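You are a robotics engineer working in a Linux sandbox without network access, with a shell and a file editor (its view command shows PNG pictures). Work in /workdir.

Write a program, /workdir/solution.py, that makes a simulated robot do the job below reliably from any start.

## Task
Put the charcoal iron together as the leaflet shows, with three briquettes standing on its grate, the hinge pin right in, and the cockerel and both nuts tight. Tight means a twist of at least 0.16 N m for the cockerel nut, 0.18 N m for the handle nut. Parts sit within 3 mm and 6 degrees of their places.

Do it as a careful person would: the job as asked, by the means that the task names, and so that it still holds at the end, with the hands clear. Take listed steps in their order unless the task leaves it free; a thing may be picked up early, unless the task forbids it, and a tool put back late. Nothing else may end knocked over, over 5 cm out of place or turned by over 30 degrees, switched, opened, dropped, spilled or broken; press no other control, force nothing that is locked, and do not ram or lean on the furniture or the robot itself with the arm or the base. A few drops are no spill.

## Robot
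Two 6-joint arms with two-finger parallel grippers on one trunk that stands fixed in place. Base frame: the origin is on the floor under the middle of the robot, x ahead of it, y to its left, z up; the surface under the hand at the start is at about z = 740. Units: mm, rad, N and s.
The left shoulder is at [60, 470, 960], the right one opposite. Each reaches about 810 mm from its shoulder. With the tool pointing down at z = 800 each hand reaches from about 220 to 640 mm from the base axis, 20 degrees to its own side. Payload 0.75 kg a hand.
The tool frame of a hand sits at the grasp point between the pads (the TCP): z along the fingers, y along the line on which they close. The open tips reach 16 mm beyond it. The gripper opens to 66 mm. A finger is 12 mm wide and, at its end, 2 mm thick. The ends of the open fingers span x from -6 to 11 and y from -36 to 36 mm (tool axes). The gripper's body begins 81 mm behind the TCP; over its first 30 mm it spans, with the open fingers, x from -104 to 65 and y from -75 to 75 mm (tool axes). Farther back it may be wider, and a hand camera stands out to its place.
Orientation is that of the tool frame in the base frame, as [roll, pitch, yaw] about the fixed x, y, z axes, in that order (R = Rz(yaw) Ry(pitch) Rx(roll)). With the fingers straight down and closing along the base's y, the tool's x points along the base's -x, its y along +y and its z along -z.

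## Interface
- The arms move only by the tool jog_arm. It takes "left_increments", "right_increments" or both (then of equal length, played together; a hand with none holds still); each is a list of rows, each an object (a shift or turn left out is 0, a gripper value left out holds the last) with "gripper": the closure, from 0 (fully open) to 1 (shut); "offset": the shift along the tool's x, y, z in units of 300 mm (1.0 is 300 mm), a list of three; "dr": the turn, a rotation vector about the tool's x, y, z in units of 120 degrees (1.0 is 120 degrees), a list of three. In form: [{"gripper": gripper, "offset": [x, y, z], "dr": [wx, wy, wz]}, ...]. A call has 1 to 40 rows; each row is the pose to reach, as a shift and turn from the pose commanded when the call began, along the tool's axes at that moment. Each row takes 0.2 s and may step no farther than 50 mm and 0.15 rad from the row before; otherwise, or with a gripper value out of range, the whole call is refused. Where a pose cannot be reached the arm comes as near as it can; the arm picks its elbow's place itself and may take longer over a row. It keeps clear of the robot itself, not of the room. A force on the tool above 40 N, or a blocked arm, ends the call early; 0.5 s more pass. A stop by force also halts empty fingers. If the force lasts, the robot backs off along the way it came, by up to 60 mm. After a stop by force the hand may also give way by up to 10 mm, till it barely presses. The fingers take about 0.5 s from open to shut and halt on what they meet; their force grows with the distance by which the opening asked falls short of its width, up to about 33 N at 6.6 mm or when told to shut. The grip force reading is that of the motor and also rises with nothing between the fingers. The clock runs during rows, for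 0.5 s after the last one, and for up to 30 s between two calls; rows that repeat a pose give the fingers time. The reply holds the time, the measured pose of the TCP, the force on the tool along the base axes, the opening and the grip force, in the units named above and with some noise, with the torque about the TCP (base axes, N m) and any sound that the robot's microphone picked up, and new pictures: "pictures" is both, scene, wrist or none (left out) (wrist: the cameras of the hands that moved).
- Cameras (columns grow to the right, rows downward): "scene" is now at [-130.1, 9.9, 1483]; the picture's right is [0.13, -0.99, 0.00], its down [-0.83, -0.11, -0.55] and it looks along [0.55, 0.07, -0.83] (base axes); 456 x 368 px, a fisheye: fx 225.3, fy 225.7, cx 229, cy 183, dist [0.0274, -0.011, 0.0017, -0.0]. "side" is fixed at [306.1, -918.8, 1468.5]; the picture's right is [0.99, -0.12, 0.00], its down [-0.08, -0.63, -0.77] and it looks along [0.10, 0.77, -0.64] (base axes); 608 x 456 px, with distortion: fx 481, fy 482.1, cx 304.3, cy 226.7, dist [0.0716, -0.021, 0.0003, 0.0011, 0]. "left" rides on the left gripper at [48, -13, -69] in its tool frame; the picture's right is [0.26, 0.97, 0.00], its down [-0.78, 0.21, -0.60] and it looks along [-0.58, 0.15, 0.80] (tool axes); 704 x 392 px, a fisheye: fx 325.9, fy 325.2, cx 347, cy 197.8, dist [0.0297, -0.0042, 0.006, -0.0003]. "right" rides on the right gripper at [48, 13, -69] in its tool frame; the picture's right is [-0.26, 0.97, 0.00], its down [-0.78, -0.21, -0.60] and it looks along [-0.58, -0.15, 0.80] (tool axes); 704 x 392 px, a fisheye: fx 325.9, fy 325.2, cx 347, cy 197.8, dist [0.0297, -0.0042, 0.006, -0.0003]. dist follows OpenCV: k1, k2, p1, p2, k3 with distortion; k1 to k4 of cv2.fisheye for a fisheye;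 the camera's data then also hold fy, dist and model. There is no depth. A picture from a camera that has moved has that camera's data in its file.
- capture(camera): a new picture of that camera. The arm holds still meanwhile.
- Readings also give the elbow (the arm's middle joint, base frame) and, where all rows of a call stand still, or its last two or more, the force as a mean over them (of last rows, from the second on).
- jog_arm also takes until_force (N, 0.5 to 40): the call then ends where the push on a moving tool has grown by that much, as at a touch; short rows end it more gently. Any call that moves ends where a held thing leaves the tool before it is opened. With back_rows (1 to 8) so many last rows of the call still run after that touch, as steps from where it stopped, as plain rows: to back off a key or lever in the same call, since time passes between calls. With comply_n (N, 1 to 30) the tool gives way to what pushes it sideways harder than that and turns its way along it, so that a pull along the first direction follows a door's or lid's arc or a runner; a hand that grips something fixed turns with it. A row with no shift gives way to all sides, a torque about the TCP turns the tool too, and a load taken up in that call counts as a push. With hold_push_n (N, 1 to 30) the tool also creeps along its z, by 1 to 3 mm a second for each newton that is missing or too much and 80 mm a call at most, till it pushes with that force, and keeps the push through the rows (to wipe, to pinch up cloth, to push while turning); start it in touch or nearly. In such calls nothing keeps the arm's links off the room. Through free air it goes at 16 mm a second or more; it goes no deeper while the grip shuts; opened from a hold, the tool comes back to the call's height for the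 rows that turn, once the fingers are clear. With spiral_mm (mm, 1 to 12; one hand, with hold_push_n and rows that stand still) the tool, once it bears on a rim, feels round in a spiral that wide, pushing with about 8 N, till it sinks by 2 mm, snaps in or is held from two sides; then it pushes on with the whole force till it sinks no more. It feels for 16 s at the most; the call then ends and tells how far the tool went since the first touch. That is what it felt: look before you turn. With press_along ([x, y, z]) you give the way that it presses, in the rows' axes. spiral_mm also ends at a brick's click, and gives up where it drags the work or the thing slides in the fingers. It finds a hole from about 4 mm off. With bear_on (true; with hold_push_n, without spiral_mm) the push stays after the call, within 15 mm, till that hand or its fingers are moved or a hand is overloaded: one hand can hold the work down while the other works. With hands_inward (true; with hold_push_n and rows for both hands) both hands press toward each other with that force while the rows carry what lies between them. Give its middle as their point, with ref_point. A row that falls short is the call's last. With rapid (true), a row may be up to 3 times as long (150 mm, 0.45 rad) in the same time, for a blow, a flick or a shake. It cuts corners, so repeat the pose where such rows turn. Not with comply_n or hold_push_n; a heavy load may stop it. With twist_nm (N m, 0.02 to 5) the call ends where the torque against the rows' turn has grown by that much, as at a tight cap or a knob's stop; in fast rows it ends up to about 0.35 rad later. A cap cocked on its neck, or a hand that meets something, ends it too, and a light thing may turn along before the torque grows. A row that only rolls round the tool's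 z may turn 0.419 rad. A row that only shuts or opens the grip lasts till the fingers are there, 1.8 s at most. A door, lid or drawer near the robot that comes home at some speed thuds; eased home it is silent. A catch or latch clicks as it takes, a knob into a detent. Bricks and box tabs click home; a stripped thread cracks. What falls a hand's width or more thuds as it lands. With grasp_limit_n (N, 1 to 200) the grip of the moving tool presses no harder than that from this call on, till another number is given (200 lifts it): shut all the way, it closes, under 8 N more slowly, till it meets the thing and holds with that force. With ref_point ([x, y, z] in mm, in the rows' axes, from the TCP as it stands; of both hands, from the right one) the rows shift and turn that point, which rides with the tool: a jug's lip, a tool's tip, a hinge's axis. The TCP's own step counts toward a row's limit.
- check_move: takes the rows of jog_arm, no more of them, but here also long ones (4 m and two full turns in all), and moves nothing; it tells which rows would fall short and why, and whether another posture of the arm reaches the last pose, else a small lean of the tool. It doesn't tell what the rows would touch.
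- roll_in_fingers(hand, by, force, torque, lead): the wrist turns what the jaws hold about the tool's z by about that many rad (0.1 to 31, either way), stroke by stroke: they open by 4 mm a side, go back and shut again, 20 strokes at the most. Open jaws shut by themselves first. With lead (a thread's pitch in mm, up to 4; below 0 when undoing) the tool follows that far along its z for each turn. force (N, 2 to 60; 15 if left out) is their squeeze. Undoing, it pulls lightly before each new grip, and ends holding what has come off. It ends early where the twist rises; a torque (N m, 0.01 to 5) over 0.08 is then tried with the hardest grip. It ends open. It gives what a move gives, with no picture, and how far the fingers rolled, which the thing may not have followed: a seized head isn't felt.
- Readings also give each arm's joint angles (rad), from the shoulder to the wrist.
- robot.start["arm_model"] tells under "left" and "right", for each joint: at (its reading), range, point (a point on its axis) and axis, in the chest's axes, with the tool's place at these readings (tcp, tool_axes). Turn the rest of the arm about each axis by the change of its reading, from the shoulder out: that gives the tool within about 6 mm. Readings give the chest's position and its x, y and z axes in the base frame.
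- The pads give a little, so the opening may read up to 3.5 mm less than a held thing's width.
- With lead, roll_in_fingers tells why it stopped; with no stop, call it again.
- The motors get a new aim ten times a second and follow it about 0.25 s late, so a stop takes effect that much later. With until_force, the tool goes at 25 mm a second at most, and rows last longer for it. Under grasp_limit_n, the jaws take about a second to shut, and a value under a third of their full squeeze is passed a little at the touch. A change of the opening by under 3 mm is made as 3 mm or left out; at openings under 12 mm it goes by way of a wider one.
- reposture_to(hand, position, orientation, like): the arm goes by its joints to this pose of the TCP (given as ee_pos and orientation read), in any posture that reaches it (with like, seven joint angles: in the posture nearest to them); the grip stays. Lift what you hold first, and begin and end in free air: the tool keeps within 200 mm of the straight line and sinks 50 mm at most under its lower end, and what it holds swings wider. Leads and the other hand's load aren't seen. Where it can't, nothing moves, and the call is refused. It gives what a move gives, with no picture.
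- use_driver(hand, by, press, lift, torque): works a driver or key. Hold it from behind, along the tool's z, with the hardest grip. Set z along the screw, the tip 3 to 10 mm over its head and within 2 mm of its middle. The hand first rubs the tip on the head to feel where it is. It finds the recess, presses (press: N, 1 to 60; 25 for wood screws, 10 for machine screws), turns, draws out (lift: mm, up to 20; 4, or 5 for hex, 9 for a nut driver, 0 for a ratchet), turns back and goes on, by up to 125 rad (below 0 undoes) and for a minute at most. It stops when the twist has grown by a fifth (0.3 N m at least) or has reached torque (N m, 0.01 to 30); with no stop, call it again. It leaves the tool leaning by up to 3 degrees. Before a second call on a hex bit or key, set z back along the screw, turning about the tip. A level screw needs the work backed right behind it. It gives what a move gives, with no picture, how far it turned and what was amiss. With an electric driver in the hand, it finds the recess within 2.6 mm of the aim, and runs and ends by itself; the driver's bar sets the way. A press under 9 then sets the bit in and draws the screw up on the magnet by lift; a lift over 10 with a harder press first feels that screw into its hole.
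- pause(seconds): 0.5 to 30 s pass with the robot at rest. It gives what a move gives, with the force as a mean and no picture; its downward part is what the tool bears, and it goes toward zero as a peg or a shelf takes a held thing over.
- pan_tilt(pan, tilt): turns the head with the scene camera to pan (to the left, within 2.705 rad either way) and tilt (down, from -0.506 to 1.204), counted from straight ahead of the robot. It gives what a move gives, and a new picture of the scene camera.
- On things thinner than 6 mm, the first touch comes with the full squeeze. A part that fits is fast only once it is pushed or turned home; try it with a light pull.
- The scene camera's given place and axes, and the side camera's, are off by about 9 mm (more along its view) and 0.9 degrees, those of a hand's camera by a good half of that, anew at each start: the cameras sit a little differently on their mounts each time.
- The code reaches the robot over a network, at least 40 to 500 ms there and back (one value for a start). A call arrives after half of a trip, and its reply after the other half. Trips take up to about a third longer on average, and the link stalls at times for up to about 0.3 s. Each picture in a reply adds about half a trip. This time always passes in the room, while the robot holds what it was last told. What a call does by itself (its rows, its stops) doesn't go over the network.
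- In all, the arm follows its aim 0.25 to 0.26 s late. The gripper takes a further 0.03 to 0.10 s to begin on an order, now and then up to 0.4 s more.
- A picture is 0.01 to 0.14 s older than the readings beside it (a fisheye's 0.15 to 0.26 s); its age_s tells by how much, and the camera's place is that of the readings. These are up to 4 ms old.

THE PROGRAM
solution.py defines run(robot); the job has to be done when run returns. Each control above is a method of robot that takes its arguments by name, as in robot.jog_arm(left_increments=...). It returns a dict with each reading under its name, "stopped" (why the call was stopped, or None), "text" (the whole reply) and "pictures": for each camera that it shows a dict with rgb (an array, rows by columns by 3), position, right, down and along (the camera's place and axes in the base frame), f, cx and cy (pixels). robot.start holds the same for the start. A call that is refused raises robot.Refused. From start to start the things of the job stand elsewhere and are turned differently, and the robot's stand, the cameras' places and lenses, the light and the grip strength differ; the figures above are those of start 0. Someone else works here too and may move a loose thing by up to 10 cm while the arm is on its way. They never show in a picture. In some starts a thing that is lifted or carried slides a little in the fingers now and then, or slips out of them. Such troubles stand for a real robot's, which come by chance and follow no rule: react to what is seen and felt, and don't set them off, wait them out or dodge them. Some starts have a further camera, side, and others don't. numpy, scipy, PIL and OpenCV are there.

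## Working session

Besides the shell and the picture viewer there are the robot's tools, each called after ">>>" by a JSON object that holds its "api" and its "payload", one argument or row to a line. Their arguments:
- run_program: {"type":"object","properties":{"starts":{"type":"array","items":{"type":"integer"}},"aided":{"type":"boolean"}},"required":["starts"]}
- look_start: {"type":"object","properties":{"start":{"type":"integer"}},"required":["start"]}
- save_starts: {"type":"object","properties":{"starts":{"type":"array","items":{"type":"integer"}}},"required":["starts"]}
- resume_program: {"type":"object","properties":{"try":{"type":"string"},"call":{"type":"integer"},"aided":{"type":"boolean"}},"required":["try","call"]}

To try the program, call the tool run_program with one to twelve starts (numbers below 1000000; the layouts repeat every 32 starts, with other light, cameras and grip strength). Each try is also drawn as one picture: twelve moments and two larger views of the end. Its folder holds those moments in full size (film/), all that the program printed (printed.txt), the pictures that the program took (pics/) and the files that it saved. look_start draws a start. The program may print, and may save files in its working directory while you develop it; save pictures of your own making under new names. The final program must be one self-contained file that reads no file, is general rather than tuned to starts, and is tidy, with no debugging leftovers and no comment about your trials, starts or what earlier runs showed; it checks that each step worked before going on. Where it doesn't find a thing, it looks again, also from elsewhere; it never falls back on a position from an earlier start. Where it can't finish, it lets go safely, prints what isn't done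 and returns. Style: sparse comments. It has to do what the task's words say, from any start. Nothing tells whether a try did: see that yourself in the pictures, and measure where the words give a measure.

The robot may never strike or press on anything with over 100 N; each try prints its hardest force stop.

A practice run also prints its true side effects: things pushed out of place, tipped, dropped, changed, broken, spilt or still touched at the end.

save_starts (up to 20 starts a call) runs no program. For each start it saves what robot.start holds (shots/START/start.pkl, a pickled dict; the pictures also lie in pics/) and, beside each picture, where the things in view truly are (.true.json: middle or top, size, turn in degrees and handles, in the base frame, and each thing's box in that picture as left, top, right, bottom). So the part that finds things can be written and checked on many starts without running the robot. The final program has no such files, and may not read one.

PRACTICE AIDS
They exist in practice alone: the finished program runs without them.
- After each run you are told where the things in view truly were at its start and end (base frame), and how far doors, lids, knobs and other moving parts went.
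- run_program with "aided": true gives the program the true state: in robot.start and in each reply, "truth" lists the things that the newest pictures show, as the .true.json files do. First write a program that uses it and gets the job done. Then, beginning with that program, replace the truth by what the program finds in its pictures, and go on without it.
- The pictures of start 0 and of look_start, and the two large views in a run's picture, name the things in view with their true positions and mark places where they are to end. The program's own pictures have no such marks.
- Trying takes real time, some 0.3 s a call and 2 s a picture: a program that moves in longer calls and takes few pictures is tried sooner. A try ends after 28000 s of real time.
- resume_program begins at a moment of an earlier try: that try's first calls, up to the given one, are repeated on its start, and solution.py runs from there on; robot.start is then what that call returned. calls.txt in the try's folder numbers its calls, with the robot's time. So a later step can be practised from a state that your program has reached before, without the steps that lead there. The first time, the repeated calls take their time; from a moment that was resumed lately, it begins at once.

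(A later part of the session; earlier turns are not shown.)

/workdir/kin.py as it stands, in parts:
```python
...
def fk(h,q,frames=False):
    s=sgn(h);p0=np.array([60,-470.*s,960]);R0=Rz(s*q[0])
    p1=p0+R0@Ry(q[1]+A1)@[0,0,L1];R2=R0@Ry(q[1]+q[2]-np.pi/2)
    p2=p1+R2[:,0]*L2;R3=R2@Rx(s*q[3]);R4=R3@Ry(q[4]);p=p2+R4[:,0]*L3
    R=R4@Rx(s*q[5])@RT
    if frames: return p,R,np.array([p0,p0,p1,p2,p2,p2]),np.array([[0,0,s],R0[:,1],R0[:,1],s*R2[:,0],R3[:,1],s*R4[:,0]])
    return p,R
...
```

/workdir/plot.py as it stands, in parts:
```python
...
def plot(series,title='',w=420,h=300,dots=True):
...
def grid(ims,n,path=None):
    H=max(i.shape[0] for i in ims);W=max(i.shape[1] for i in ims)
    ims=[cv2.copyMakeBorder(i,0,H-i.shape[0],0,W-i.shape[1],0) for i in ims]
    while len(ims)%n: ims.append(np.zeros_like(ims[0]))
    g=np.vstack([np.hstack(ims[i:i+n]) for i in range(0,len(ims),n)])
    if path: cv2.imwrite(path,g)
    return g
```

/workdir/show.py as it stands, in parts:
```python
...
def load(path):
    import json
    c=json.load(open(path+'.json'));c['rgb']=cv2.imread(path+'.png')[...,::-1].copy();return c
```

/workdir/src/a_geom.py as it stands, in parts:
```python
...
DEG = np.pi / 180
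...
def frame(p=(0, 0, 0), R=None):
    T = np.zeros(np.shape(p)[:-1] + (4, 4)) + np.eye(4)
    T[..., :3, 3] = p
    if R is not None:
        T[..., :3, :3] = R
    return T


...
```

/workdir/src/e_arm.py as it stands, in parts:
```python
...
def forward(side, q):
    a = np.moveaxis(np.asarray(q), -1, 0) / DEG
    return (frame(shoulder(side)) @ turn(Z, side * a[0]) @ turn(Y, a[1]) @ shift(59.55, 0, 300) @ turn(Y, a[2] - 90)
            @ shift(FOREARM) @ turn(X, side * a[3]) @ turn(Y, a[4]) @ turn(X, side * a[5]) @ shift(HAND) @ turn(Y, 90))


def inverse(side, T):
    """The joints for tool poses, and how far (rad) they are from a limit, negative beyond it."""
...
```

```bash
cd /workdir && cat > lib.py <<'E'
import pickle,json,glob,time,os,sys
from plot import plot,grid
for f in sorted(glob.glob('/workdir/src/*.py')): exec(compile(open(f).read(),f,'exec'))
np.set_printoptions(linewidth=200,suppress=True,precision=2)
TR=pickle.load(open('/workdir/truth0.pkl','rb'))
def gam(im,g=.6): return (255*(im/255.)**g).astype(np.uint8)
def pack(ims,path='/workdir/v/a.png',W=1900):
    rows=[[]];w=0
    for i in ims:
        if w+i.shape[1]>W and rows[-1]: rows.append([]);w=0
        rows[-1].append(i);w+=i.shape[1]
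    R=[np.hstack([cv2.copyMakeBorder(i,0,max(j.shape[0] for j in r)-i.shape[0],0,0,0) for i in r]) for r in rows]
    W=max(r.shape[1] for r in R)
    cv2.imwrite(path,np.vstack([cv2.copyMakeBorder(r,0,0,0,W-r.shape[1],0) for r in R]))
def rpose(r,h): return frame(r[h+'_ee_pos'],Rotation.from_euler('xyz',r[h+'_orientation']).as_matrix())
E
python3 - <<'E'
exec(open('/workdir/lib.py').read())
L=pickle.load(open('runs/011_start0/log.pkl','rb'));n=0
for l in L:
    if 'want' not in l: continue
    h=l['arm'];s=1 if h=='right' else -1;T=rpose(l['reply'],h);q=inverse(s,T)[0]
    n+=1
    if 20<n<=80: print(l['tag'],h[0],'aim-want',(l['aim']-l['want'])/DEG,'q-want',(q-l['want'])/DEG,'xyz',T[:3,3]-forward(s,l['want'])[:3,3], l['want']/DEG if l['tag']=='far' else '')
E
```

```text
far l aim-want [ 0.  0.  0. -0.  0.  0.] q-want [ 0.24  1.38  0.2  -0.23 -0.2  -0.18] xyz [ -0.93  -1.09 -10.7 ] [  0.27   1.09 113.75  -0.    45.15  59.26]
still l aim-want [ 0.  0.  0. -0.  0.  0.] q-want [ 0.22  1.36  0.25 -0.23 -0.23 -0.2 ] xyz [ -1.13  -0.99 -10.8 ] 
still l aim-want [ 0.  0.  0. -0.  0.  0.] q-want [ 0.22  1.34  0.27 -0.23 -0.23 -0.2 ] xyz [ -1.23  -0.99 -10.8 ] 
still l aim-want [ 0.  0.  0. -0.  0.  0.] q-want [ 0.22  1.3   0.32 -0.23 -0.24 -0.2 ] xyz [ -1.43  -0.99 -10.8 ] 
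fix l aim-want [-0.22 -1.3  -0.32  0.23  0.24  0.2 ] q-want [-0.26  0.27  0.23  0.42  0.3  -0.17] xyz [-2.33  0.81 -3.6 ] 
fix l aim-want [ 0.04 -1.57 -0.54 -0.2  -0.06  0.37] q-want [-0.2  -0.27  0.19 -0.07  0.05  0.19] xyz [-1.13  1.61  0.7 ] 
fix l aim-want [ 0.24 -1.31 -0.73 -0.12 -0.11  0.18] q-want [ 0.08 -0.29  0.15 -0.31  0.06  0.54] xyz [-0.93  0.21  1.1 ] 
fix l aim-want [ 0.16 -1.02 -0.88  0.19 -0.17 -0.36] q-want [ 0.06 -0.34  0.18  0.16 -0.41 -0.29] xyz [ 0.47 -0.79  1.9 ] 
fix l aim-want [ 0.1  -0.67 -1.06  0.03  0.24 -0.07] q-want [ 0.07 -0.34  0.04  0.15 -0.29 -0.27] xyz [ 0.77 -0.89  2.5 ] 
fix l aim-want [ 0.03 -0.33 -1.1  -0.12  0.53  0.2 ] q-want [ 0.06 -0.27 -0.03  0.19  0.08 -0.18] xyz [-0.03 -0.89  2.  ] 
down l aim-want [-0.   -0.17 -1.08 -0.24  0.48  0.3 ] q-want [ 0.05  0.06 -0.48  0.02  0.63  0.14] xyz [ 0.57 -0.39  1.7 ] 
down l aim-want [-0.03 -0.2  -0.79 -0.25  0.11  0.22] q-want [ 0.05  0.24 -0.97  0.05  0.5   0.17] xyz [ 3.67 -0.49  3.4 ] 
down l aim-want [-0.06 -0.35 -0.21 -0.28 -0.2   0.12] q-want [-0.05 -0.13 -0.09 -0.06 -0.06  0.18] xyz [0.77 0.51 1.5 ] 
down l aim-want [-0.03 -0.27 -0.16 -0.24 -0.16  0.01] q-want [-0.1  -0.21  0.18  0.01 -0.3   0.08] xyz [0.07 0.71 0.8 ] 
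down l aim-want [ 0.03 -0.15 -0.27 -0.25  0.02 -0.04] q-want [-0.09  0.08 -0.2   0.16 -0.12 -0.45] xyz [1.47 0.31 0.7 ] 
down l aim-want [ 0.09 -0.2  -0.15 -0.34  0.09  0.23] q-want [-0.07  0.09 -0.09 -0.    0.25 -0.26] xyz [-0.33  0.51 -0.4 ] 
down l aim-want [ 0.13 -0.25 -0.09 -0.34 -0.06  0.38] q-want [-0.09  0.13 -0.16  0.16  0.33 -0.37] xyz [-0.23  0.31 -0.4 ] 
down l aim-want [ 0.19 -0.33  0.01 -0.44 -0.26  0.6 ] q-want [ 0.05 -0.15  0.24 -0.34 -0.28  0.71] xyz [-0.43  0.41 -0.  ] 
down l aim-want [ 0.16 -0.24 -0.14 -0.23 -0.09  0.18] q-want [-0.01  0.05 -0.03 -0.31 -0.26  0.33] xyz [0.97 0.71 0.1 ] 
down l aim-want [ 0.16 -0.27 -0.12 -0.05  0.07 -0.02] q-want [ 0.11 -0.04  0.03 -0.41 -0.12  0.41] xyz [0.27 0.11 0.3 ] 
far l aim-want [ 0.  0.  0. -0.  0. -0.] q-want [ 0.01  0.27  1.13 -0.08 -0.36  0.19] xyz [-5.    0.66 -8.4 ] [  6.6    6.56 106.7    0.    46.74 -78.44]
still l aim-want [ 0.  0.  0. -0.  0. -0.] q-want [ 0.01  0.29  1.07 -0.07 -0.31  0.18] xyz [-4.8   0.66 -8.2 ] 
still l aim-want [ 0.  0.  0. -0.  0. -0.] q-want [ 0.02  0.32  1.01 -0.08 -0.28  0.2 ] xyz [-4.6   0.56 -8.1 ] 
still l aim-want [ 0.  0.  0. -0.  0. -0.] q-want [ 0.03  0.28  1.07 -0.12 -0.42  0.23] xyz [-4.5   0.56 -8.  ] 
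fix l aim-want [-0.03 -0.28 -1.07  0.12  0.42 -0.23] q-want [ 0.04  0.28 -0.06 -0.16  0.2   0.23] xyz [-0.4   0.16 -2.  ] 
fix l aim-want [-0.07 -0.55 -1.02  0.28  0.22 -0.47] q-want [ 0.03  0.28 -0.05  0.25  0.05 -0.61] xyz [-0.1  -0.84 -1.9 ] 
fix l aim-want [-0.1  -0.83 -0.97  0.03  0.16  0.15] q-want [-0.02  0.35 -0.26  0.26  0.01 -0.42] xyz [ 1.2  -0.64 -1.1 ] 
fix l aim-want [-0.08 -1.18 -0.71 -0.23  0.16  0.56] q-want [-0.03  0.24 -0.18  0.18 -0.25 -0.19] xyz [ 1.7  -0.44 -0.4 ] 
fix l aim-want [-0.05 -1.41 -0.53 -0.42  0.4   0.75] q-want [-0.07  0.03 -0.14 -0.34  0.09  0.28] xyz [0.6  1.36 0.5 ] 
fix l aim-want [ 0.02 -1.44 -0.39 -0.08  0.32  0.47] q-want [-0.06 -0.01 -0.1  -0.39  0.1   0.44] xyz [0.4  1.46 0.6 ] 
down l aim-want [ 0.06 -1.43 -0.33  0.16  0.26  0.21] q-want [ 0.05 -0.34 -0.25 -0.52  0.35  0.63] xyz [0.4  0.86 3.7 ] 
down l aim-want [ 0.03 -1.23 -0.18  0.47  0.05 -0.17] q-want [ 0.06 -0.69 -0.04  0.36  0.19  0.15] xyz [-0.3  -1.34  5.3 ] 
down l aim-want [-0.01 -0.81 -0.15  0.25 -0.06 -0.26] q-want [ 0.03 -0.59  0.06  0.49 -0.1  -0.55] xyz [ 0.1  -1.44  4.3 ] 
down l aim-want [-0.03 -0.46 -0.19 -0.05 -0.01  0.06] q-want [ 0.03 -0.21 -0.03  0.29 -0.26 -0.29] xyz [ 1.   -1.04  2.1 ] 
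down l aim-want [-0.04 -0.33 -0.17 -0.22  0.15  0.24] q-want [-0.05 -0.1  -0.07  0.31  0.06 -0.11] xyz [ 0.2  -0.34  1.1 ] 
down l aim-want [-0.01 -0.27 -0.13 -0.41  0.11  0.3 ] q-want [-0.01 -0.05  0.08 -0.59  0.11  0.3 ] xyz [-0.6   1.56 -0.2 ] 
down l aim-want [-0.   -0.24 -0.18 -0.05  0.05  0.12] q-want [-0.05 -0.02  0.03 -0.05  0.01 -0.12] xyz [-0.1   0.56  0.  ] 
down l aim-want [ 0.03 -0.22 -0.2  -0.02  0.04  0.19] q-want [-0.02 -0.05  0.03 -0.07  0.04 -0.08] xyz [-0.2   0.36  0.2 ] 
down l aim-want [ 0.04 -0.19 -0.21  0.02  0.02  0.24] q-want [-0.04  0.02 -0.01 -0.06  0.   -0.1 ] xyz [ 0.1   0.46 -0.1 ] 
down l aim-want [ 0.07 -0.21 -0.2   0.06  0.02  0.3 ] q-want [-0.    0.16 -0.08 -0.03  0.04  0.03] xyz [ 0.2   0.06 -0.8 ] 
far r aim-want [ 0.  0.  0. -0.  0. -0.] q-want [ 0.19  1.41 -0.07 -0.43  0.34 -0.19] xyz [-1.24 -0.15 -9.4 ] [ 14.98  -3.01 118.68   0.    44.33 -36.94]
still r aim-want [ 0.  0.  0. -0.  0. -0.] q-want [ 0.17  1.39 -0.04 -0.43  0.34 -0.2 ] xyz [-1.34 -0.25 -9.4 ] 
still r aim-want [ 0.  0.  0. -0.  0. -0.] q-want [ 0.18  1.37 -0.02 -0.43  0.34 -0.2 ] xyz [-1.44 -0.25 -9.4 ] 
still r aim-want [ 0.  0.  0. -0.  0. -0.] q-want [ 0.12  1.32  0.02 -0.26  0.32 -0.19] xyz [-1.64 -0.25 -9.3 ] 
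fix r aim-want [-0.12 -1.32 -0.02  0.26 -0.32  0.19] q-want [-0.1  -0.07  0.16  0.23 -0.21  0.04] xyz [-0.14 -0.15 -0.2 ] 
fix r aim-want [-0.02 -1.25 -0.18  0.03 -0.11  0.15] q-want [-0.12 -0.07  0.14  0.08 -0.14  0.11] xyz [-0.14 -0.65 -0.2 ] 
fix r aim-want [ 0.09 -1.18 -0.32 -0.05  0.03  0.03] q-want [-0.11 -0.09  0.15  0.07 -0.12  0.12] xyz [-0.24 -0.65 -0.1 ] 
fix r aim-want [ 0.21 -1.09 -0.47 -0.12  0.15 -0.08] q-want [ 0.02 -0.12  0.14  0.06 -0.11 -0.19] xyz [-0.44  0.15  0.1 ] 
fix r aim-want [ 0.19 -0.96 -0.61 -0.18  0.26  0.11] q-want [ 0.02 -0.14  0.12  0.06 -0.07 -0.19] xyz [-0.44  0.15  0.3 ] 
fix r aim-want [ 0.17 -0.83 -0.73 -0.24  0.34  0.29] q-want [ 0.08 -0.09 -0.14 -0.19  0.44 -0.03] xyz [-0.64 -0.15  0.9 ] 
down r aim-want [ 0.17 -0.83 -0.73 -0.24  0.34  0.29] q-want [ 0.03 -0.46 -0.57 -0.19  0.88 -0.01] xyz [ 0.46 -0.15  5.4 ] 
down r aim-want [ 0.17 -0.83 -0.73 -0.24  0.34  0.29] q-want [ 0.   -0.56 -0.87 -0.07  0.75 -0.13] xyz [2.56 0.55 8.  ] 
down r aim-want [ 0.17 -0.83 -0.73 -0.24  0.34  0.29] q-want [-0.01 -0.6  -0.83 -0.06  0.75 -0.15] xyz [2.46 0.45 8.  ] 
down r aim-want [ 0.17 -0.83 -0.73 -0.24  0.34  0.29] q-want [ 0.08 -0.64 -0.8  -0.24  0.84  0.1 ] xyz [2.06 0.55 7.9 ] 
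down r aim-want [ 0.17 -0.83 -0.73 -0.24  0.34  0.29] q-want [ 0.07 -0.61 -0.84 -0.14  0.76  0.03] xyz [2.56 0.85 8.  ] 
down r aim-want [ 0.17 -0.83 -0.73 -0.24  0.34  0.29] q-want [ 0.08 -0.46 -0.87 -0.25  0.74  0.11] xyz [2.86 0.75 7.2 ] 
down r aim-want [ 0.17 -0.83 -0.73 -0.24  0.34  0.29] q-want [ 0.06 -0.7  -0.8  -0.14  0.78 -0.08] xyz [2.56 0.75 8.3 ] 
down r aim-want [ 0.17 -0.83 -0.73 -0.24  0.34  0.29] q-want [ 0.09 -0.63 -0.78 -0.23  0.69  0.13] xyz [2.76 0.85 7.8 ] 
down r aim-want [ 0.17 -0.83 -0.73 -0.24  0.34  0.29] q-want [ 0.11 -0.62 -0.84 -0.35  0.84  0.23] xyz [2.76 0.75 7.9 ] 
down r aim-want [ 0.17 -0.83 -0.73 -0.24  0.34  0.29] q-want [ 0.09 -0.47 -0.88 -0.34  0.72  0.2 ] xyz [3.36 0.75 7.2 ] 
```

```bash
cd /workdir && cat > t5.py <<'E'
exec(open('/workdir/lib.py').read())
import kin
def tau(h,q):
    p,R,P,A=kin.fk(h,q,True)
    pts=[(0.79,(P[1]*.32+P[2]*.68),2),(.32,P[2]+(P[3]-P[2])*.35,3),(.41,P[2]+(P[3]-P[2])*.84,4),(.115,P[3]+R[:,2]*47,5),(.7,p+R@[-5,0,-95],6)]
    return np.array([sum(m*9.81e-3*np.cross(c-P[j],-Z)@A[j] for m,c,n in pts if j<n) for j in range(6)])
D=[]
for st in range(4):
    L=pickle.load(open(f'runs/011_start{st}/log.pkl','rb'));prev=None
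    for l in L:
        if 'aim' not in l: continue
        h=l['arm'];s=1 if h=='right' else -1;q=inverse(s,rpose(l['reply'],h))[0]
        if prev is not None and prev[0]==h: D.append((st,s,l['tag'],q-l['aim'],q-prev[1],tau(h,q),l['aim']-prev[2]))
        prev=h,q,l['aim']
ims=[]
for j in range(6):
    S=[]
    for tags in(('survey','far'),('down',)):
        d=[x for x in D if x[2] in tags and abs(x[4][j])>.35*DEG and x[4][j]*x[6][j]>0]
        e=np.array([x[3][j] for x in d])/DEG;sg=np.sign([x[4][j] for x in d]);t=np.array([x[5][j] for x in d])
        if len(d)<8: continue
        A=np.c_[sg*0+1,sg,t,sg*abs(t)] if j in(1,2) else np.c_[sg*0+1,sg,t] if j in (3,4) else np.c_[sg*0+1,sg]
        c=np.linalg.lstsq(A,e,rcond=None)[0];print(j,tags,len(d),c,'res',(e-A@c).std().round(2))
        S+=[(t[k] if j in(1,2,3,4) else np.array([x[0]+.3*x[1] for x in d])[k],e[k],0) for k in(sg>0,sg<0) if k.any()]
    ims.append(plot(S,f'j{j}'))
grid(ims,3,'v/a.png')
E
python3 t5.py
```

```text
0 ('survey', 'far') 80 [-0.03 -0.11] res 0.09
1 ('survey', 'far') 80 [ 0.25 -0.21  0.11 -0.08] res 0.15
1 ('down',) 107 [-0.08 -0.08  0.04  0.04] res 0.14
2 ('survey', 'far') 80 [ 0.43  0.42  0.   -0.22] res 0.26
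2 ('down',) 145 [-0.5  -0.5   0.16  0.16] res 0.17
3 ('survey', 'far') 68 [ 0.01 -0.07  0.7 ] res 0.14
3 ('down',) 17 [-0.06  0.07  0.84] res 0.13
4 ('survey', 'far') 80 [-0.04 -0.15  0.2 ] res 0.18
4 ('down',) 219 [ 0.05 -0.05  0.14] res 0.22
5 ('survey', 'far') 80 [ 0.01 -0.2 ] res 0.23
5 ('down',) 36 [0.03 0.14] res 0.2
```

View /workdir/v/a.png

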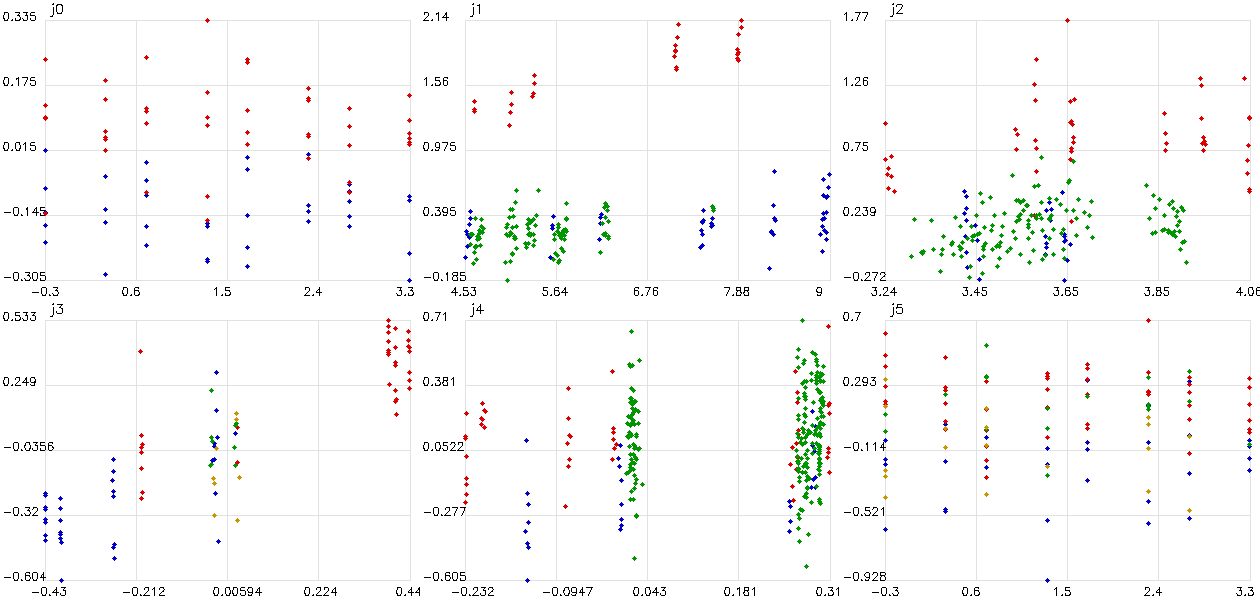

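```bash
cd /workdir && python3 - <<'E'
exec(open('/workdir/lib.py').read())
L=pickle.load(open('runs/011_start0/log.pkl','rb'));ims=[]
for l in L:
    if l['tag']=='survey':
        c=l['reply']['pictures'][l['arm']];ims.append(cv2.resize(c['rgb'][::-1,::-1,::-1],None,fx=.67,fy=.67,interpolation=cv2.INTER_AREA));print(l['aim']/DEG,c['position'],l['reply']['time'],c['age_s'])
pack(ims)
E
```

```text
[  0.33  -0.64 115.61   0.21 103.03 -19.7 ] [ 269.4  472.7 1061. ] 14.9 0.167
[ 30.27   0.8  114.15  37.34  79.01  38.28] [ 258.   225.  1054.6] 19.2 0.172
[ 60.28  22.37  84.01  26.76  42.68 105.44] [ 272.1  -41.7 1046.1] 23.5 0.153
[50.38 40.13 57.42 28.64 54.99 79.49] [ 374.4  -53.6 1021.8] 26.4 0.18
[ 22.92  47.16  43.39  35.83 102.94  26.94] [ 476.8  188.  1032.8] 30.4 0.164
[ 26.15  32.37  68.94 -33.79  96.41 -52.35] [ 494.1  362.2 1031. ] 38.3 0.153
[  4.17  36.27  59.97 -37.92  87.64 -92.88] [ 574.3  549.1 1052. ] 41.8 0.164
[  26.65   20.46   86.53  -39.98   65.44 -118.61] [ 551.7  347.7 1042.5] 46.4 0.172
[  0.07  -0.68 115.73   0.05 102.95 -19.93] [ 268.2 -473.8 1059.5] 168.4 0.165
[ 30.25   0.58 114.51  37.35  78.91  38.18] [ 256.2 -227.2 1054.6] 172.7 0.183
[ 60.45  22.29  84.24  26.73  42.47 105.55] [ 272.1   43.1 1047.7] 176.9 0.174
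[50.47 39.91 57.98 28.71 54.65 79.39] [ 370.5   53.9 1021.8] 179.7 0.184
[ 22.85  46.75  44.29  35.75 102.58  26.59] [ 477.5 -189.3 1032.9] 183.9 0.189
[ 25.99  32.51  68.67 -33.84  96.43 -52.54] [ 496.1 -362.5 1032.1] 191.7 0.165
[  4.1   36.62  59.4  -37.92  87.78 -93.07] [ 577.4 -550.3 1054.1] 195.2 0.165
[  26.67   20.76   86.16  -39.96   65.51 -118.65] [ 553.9 -344.5 1042.1] 200.0 0.167
```

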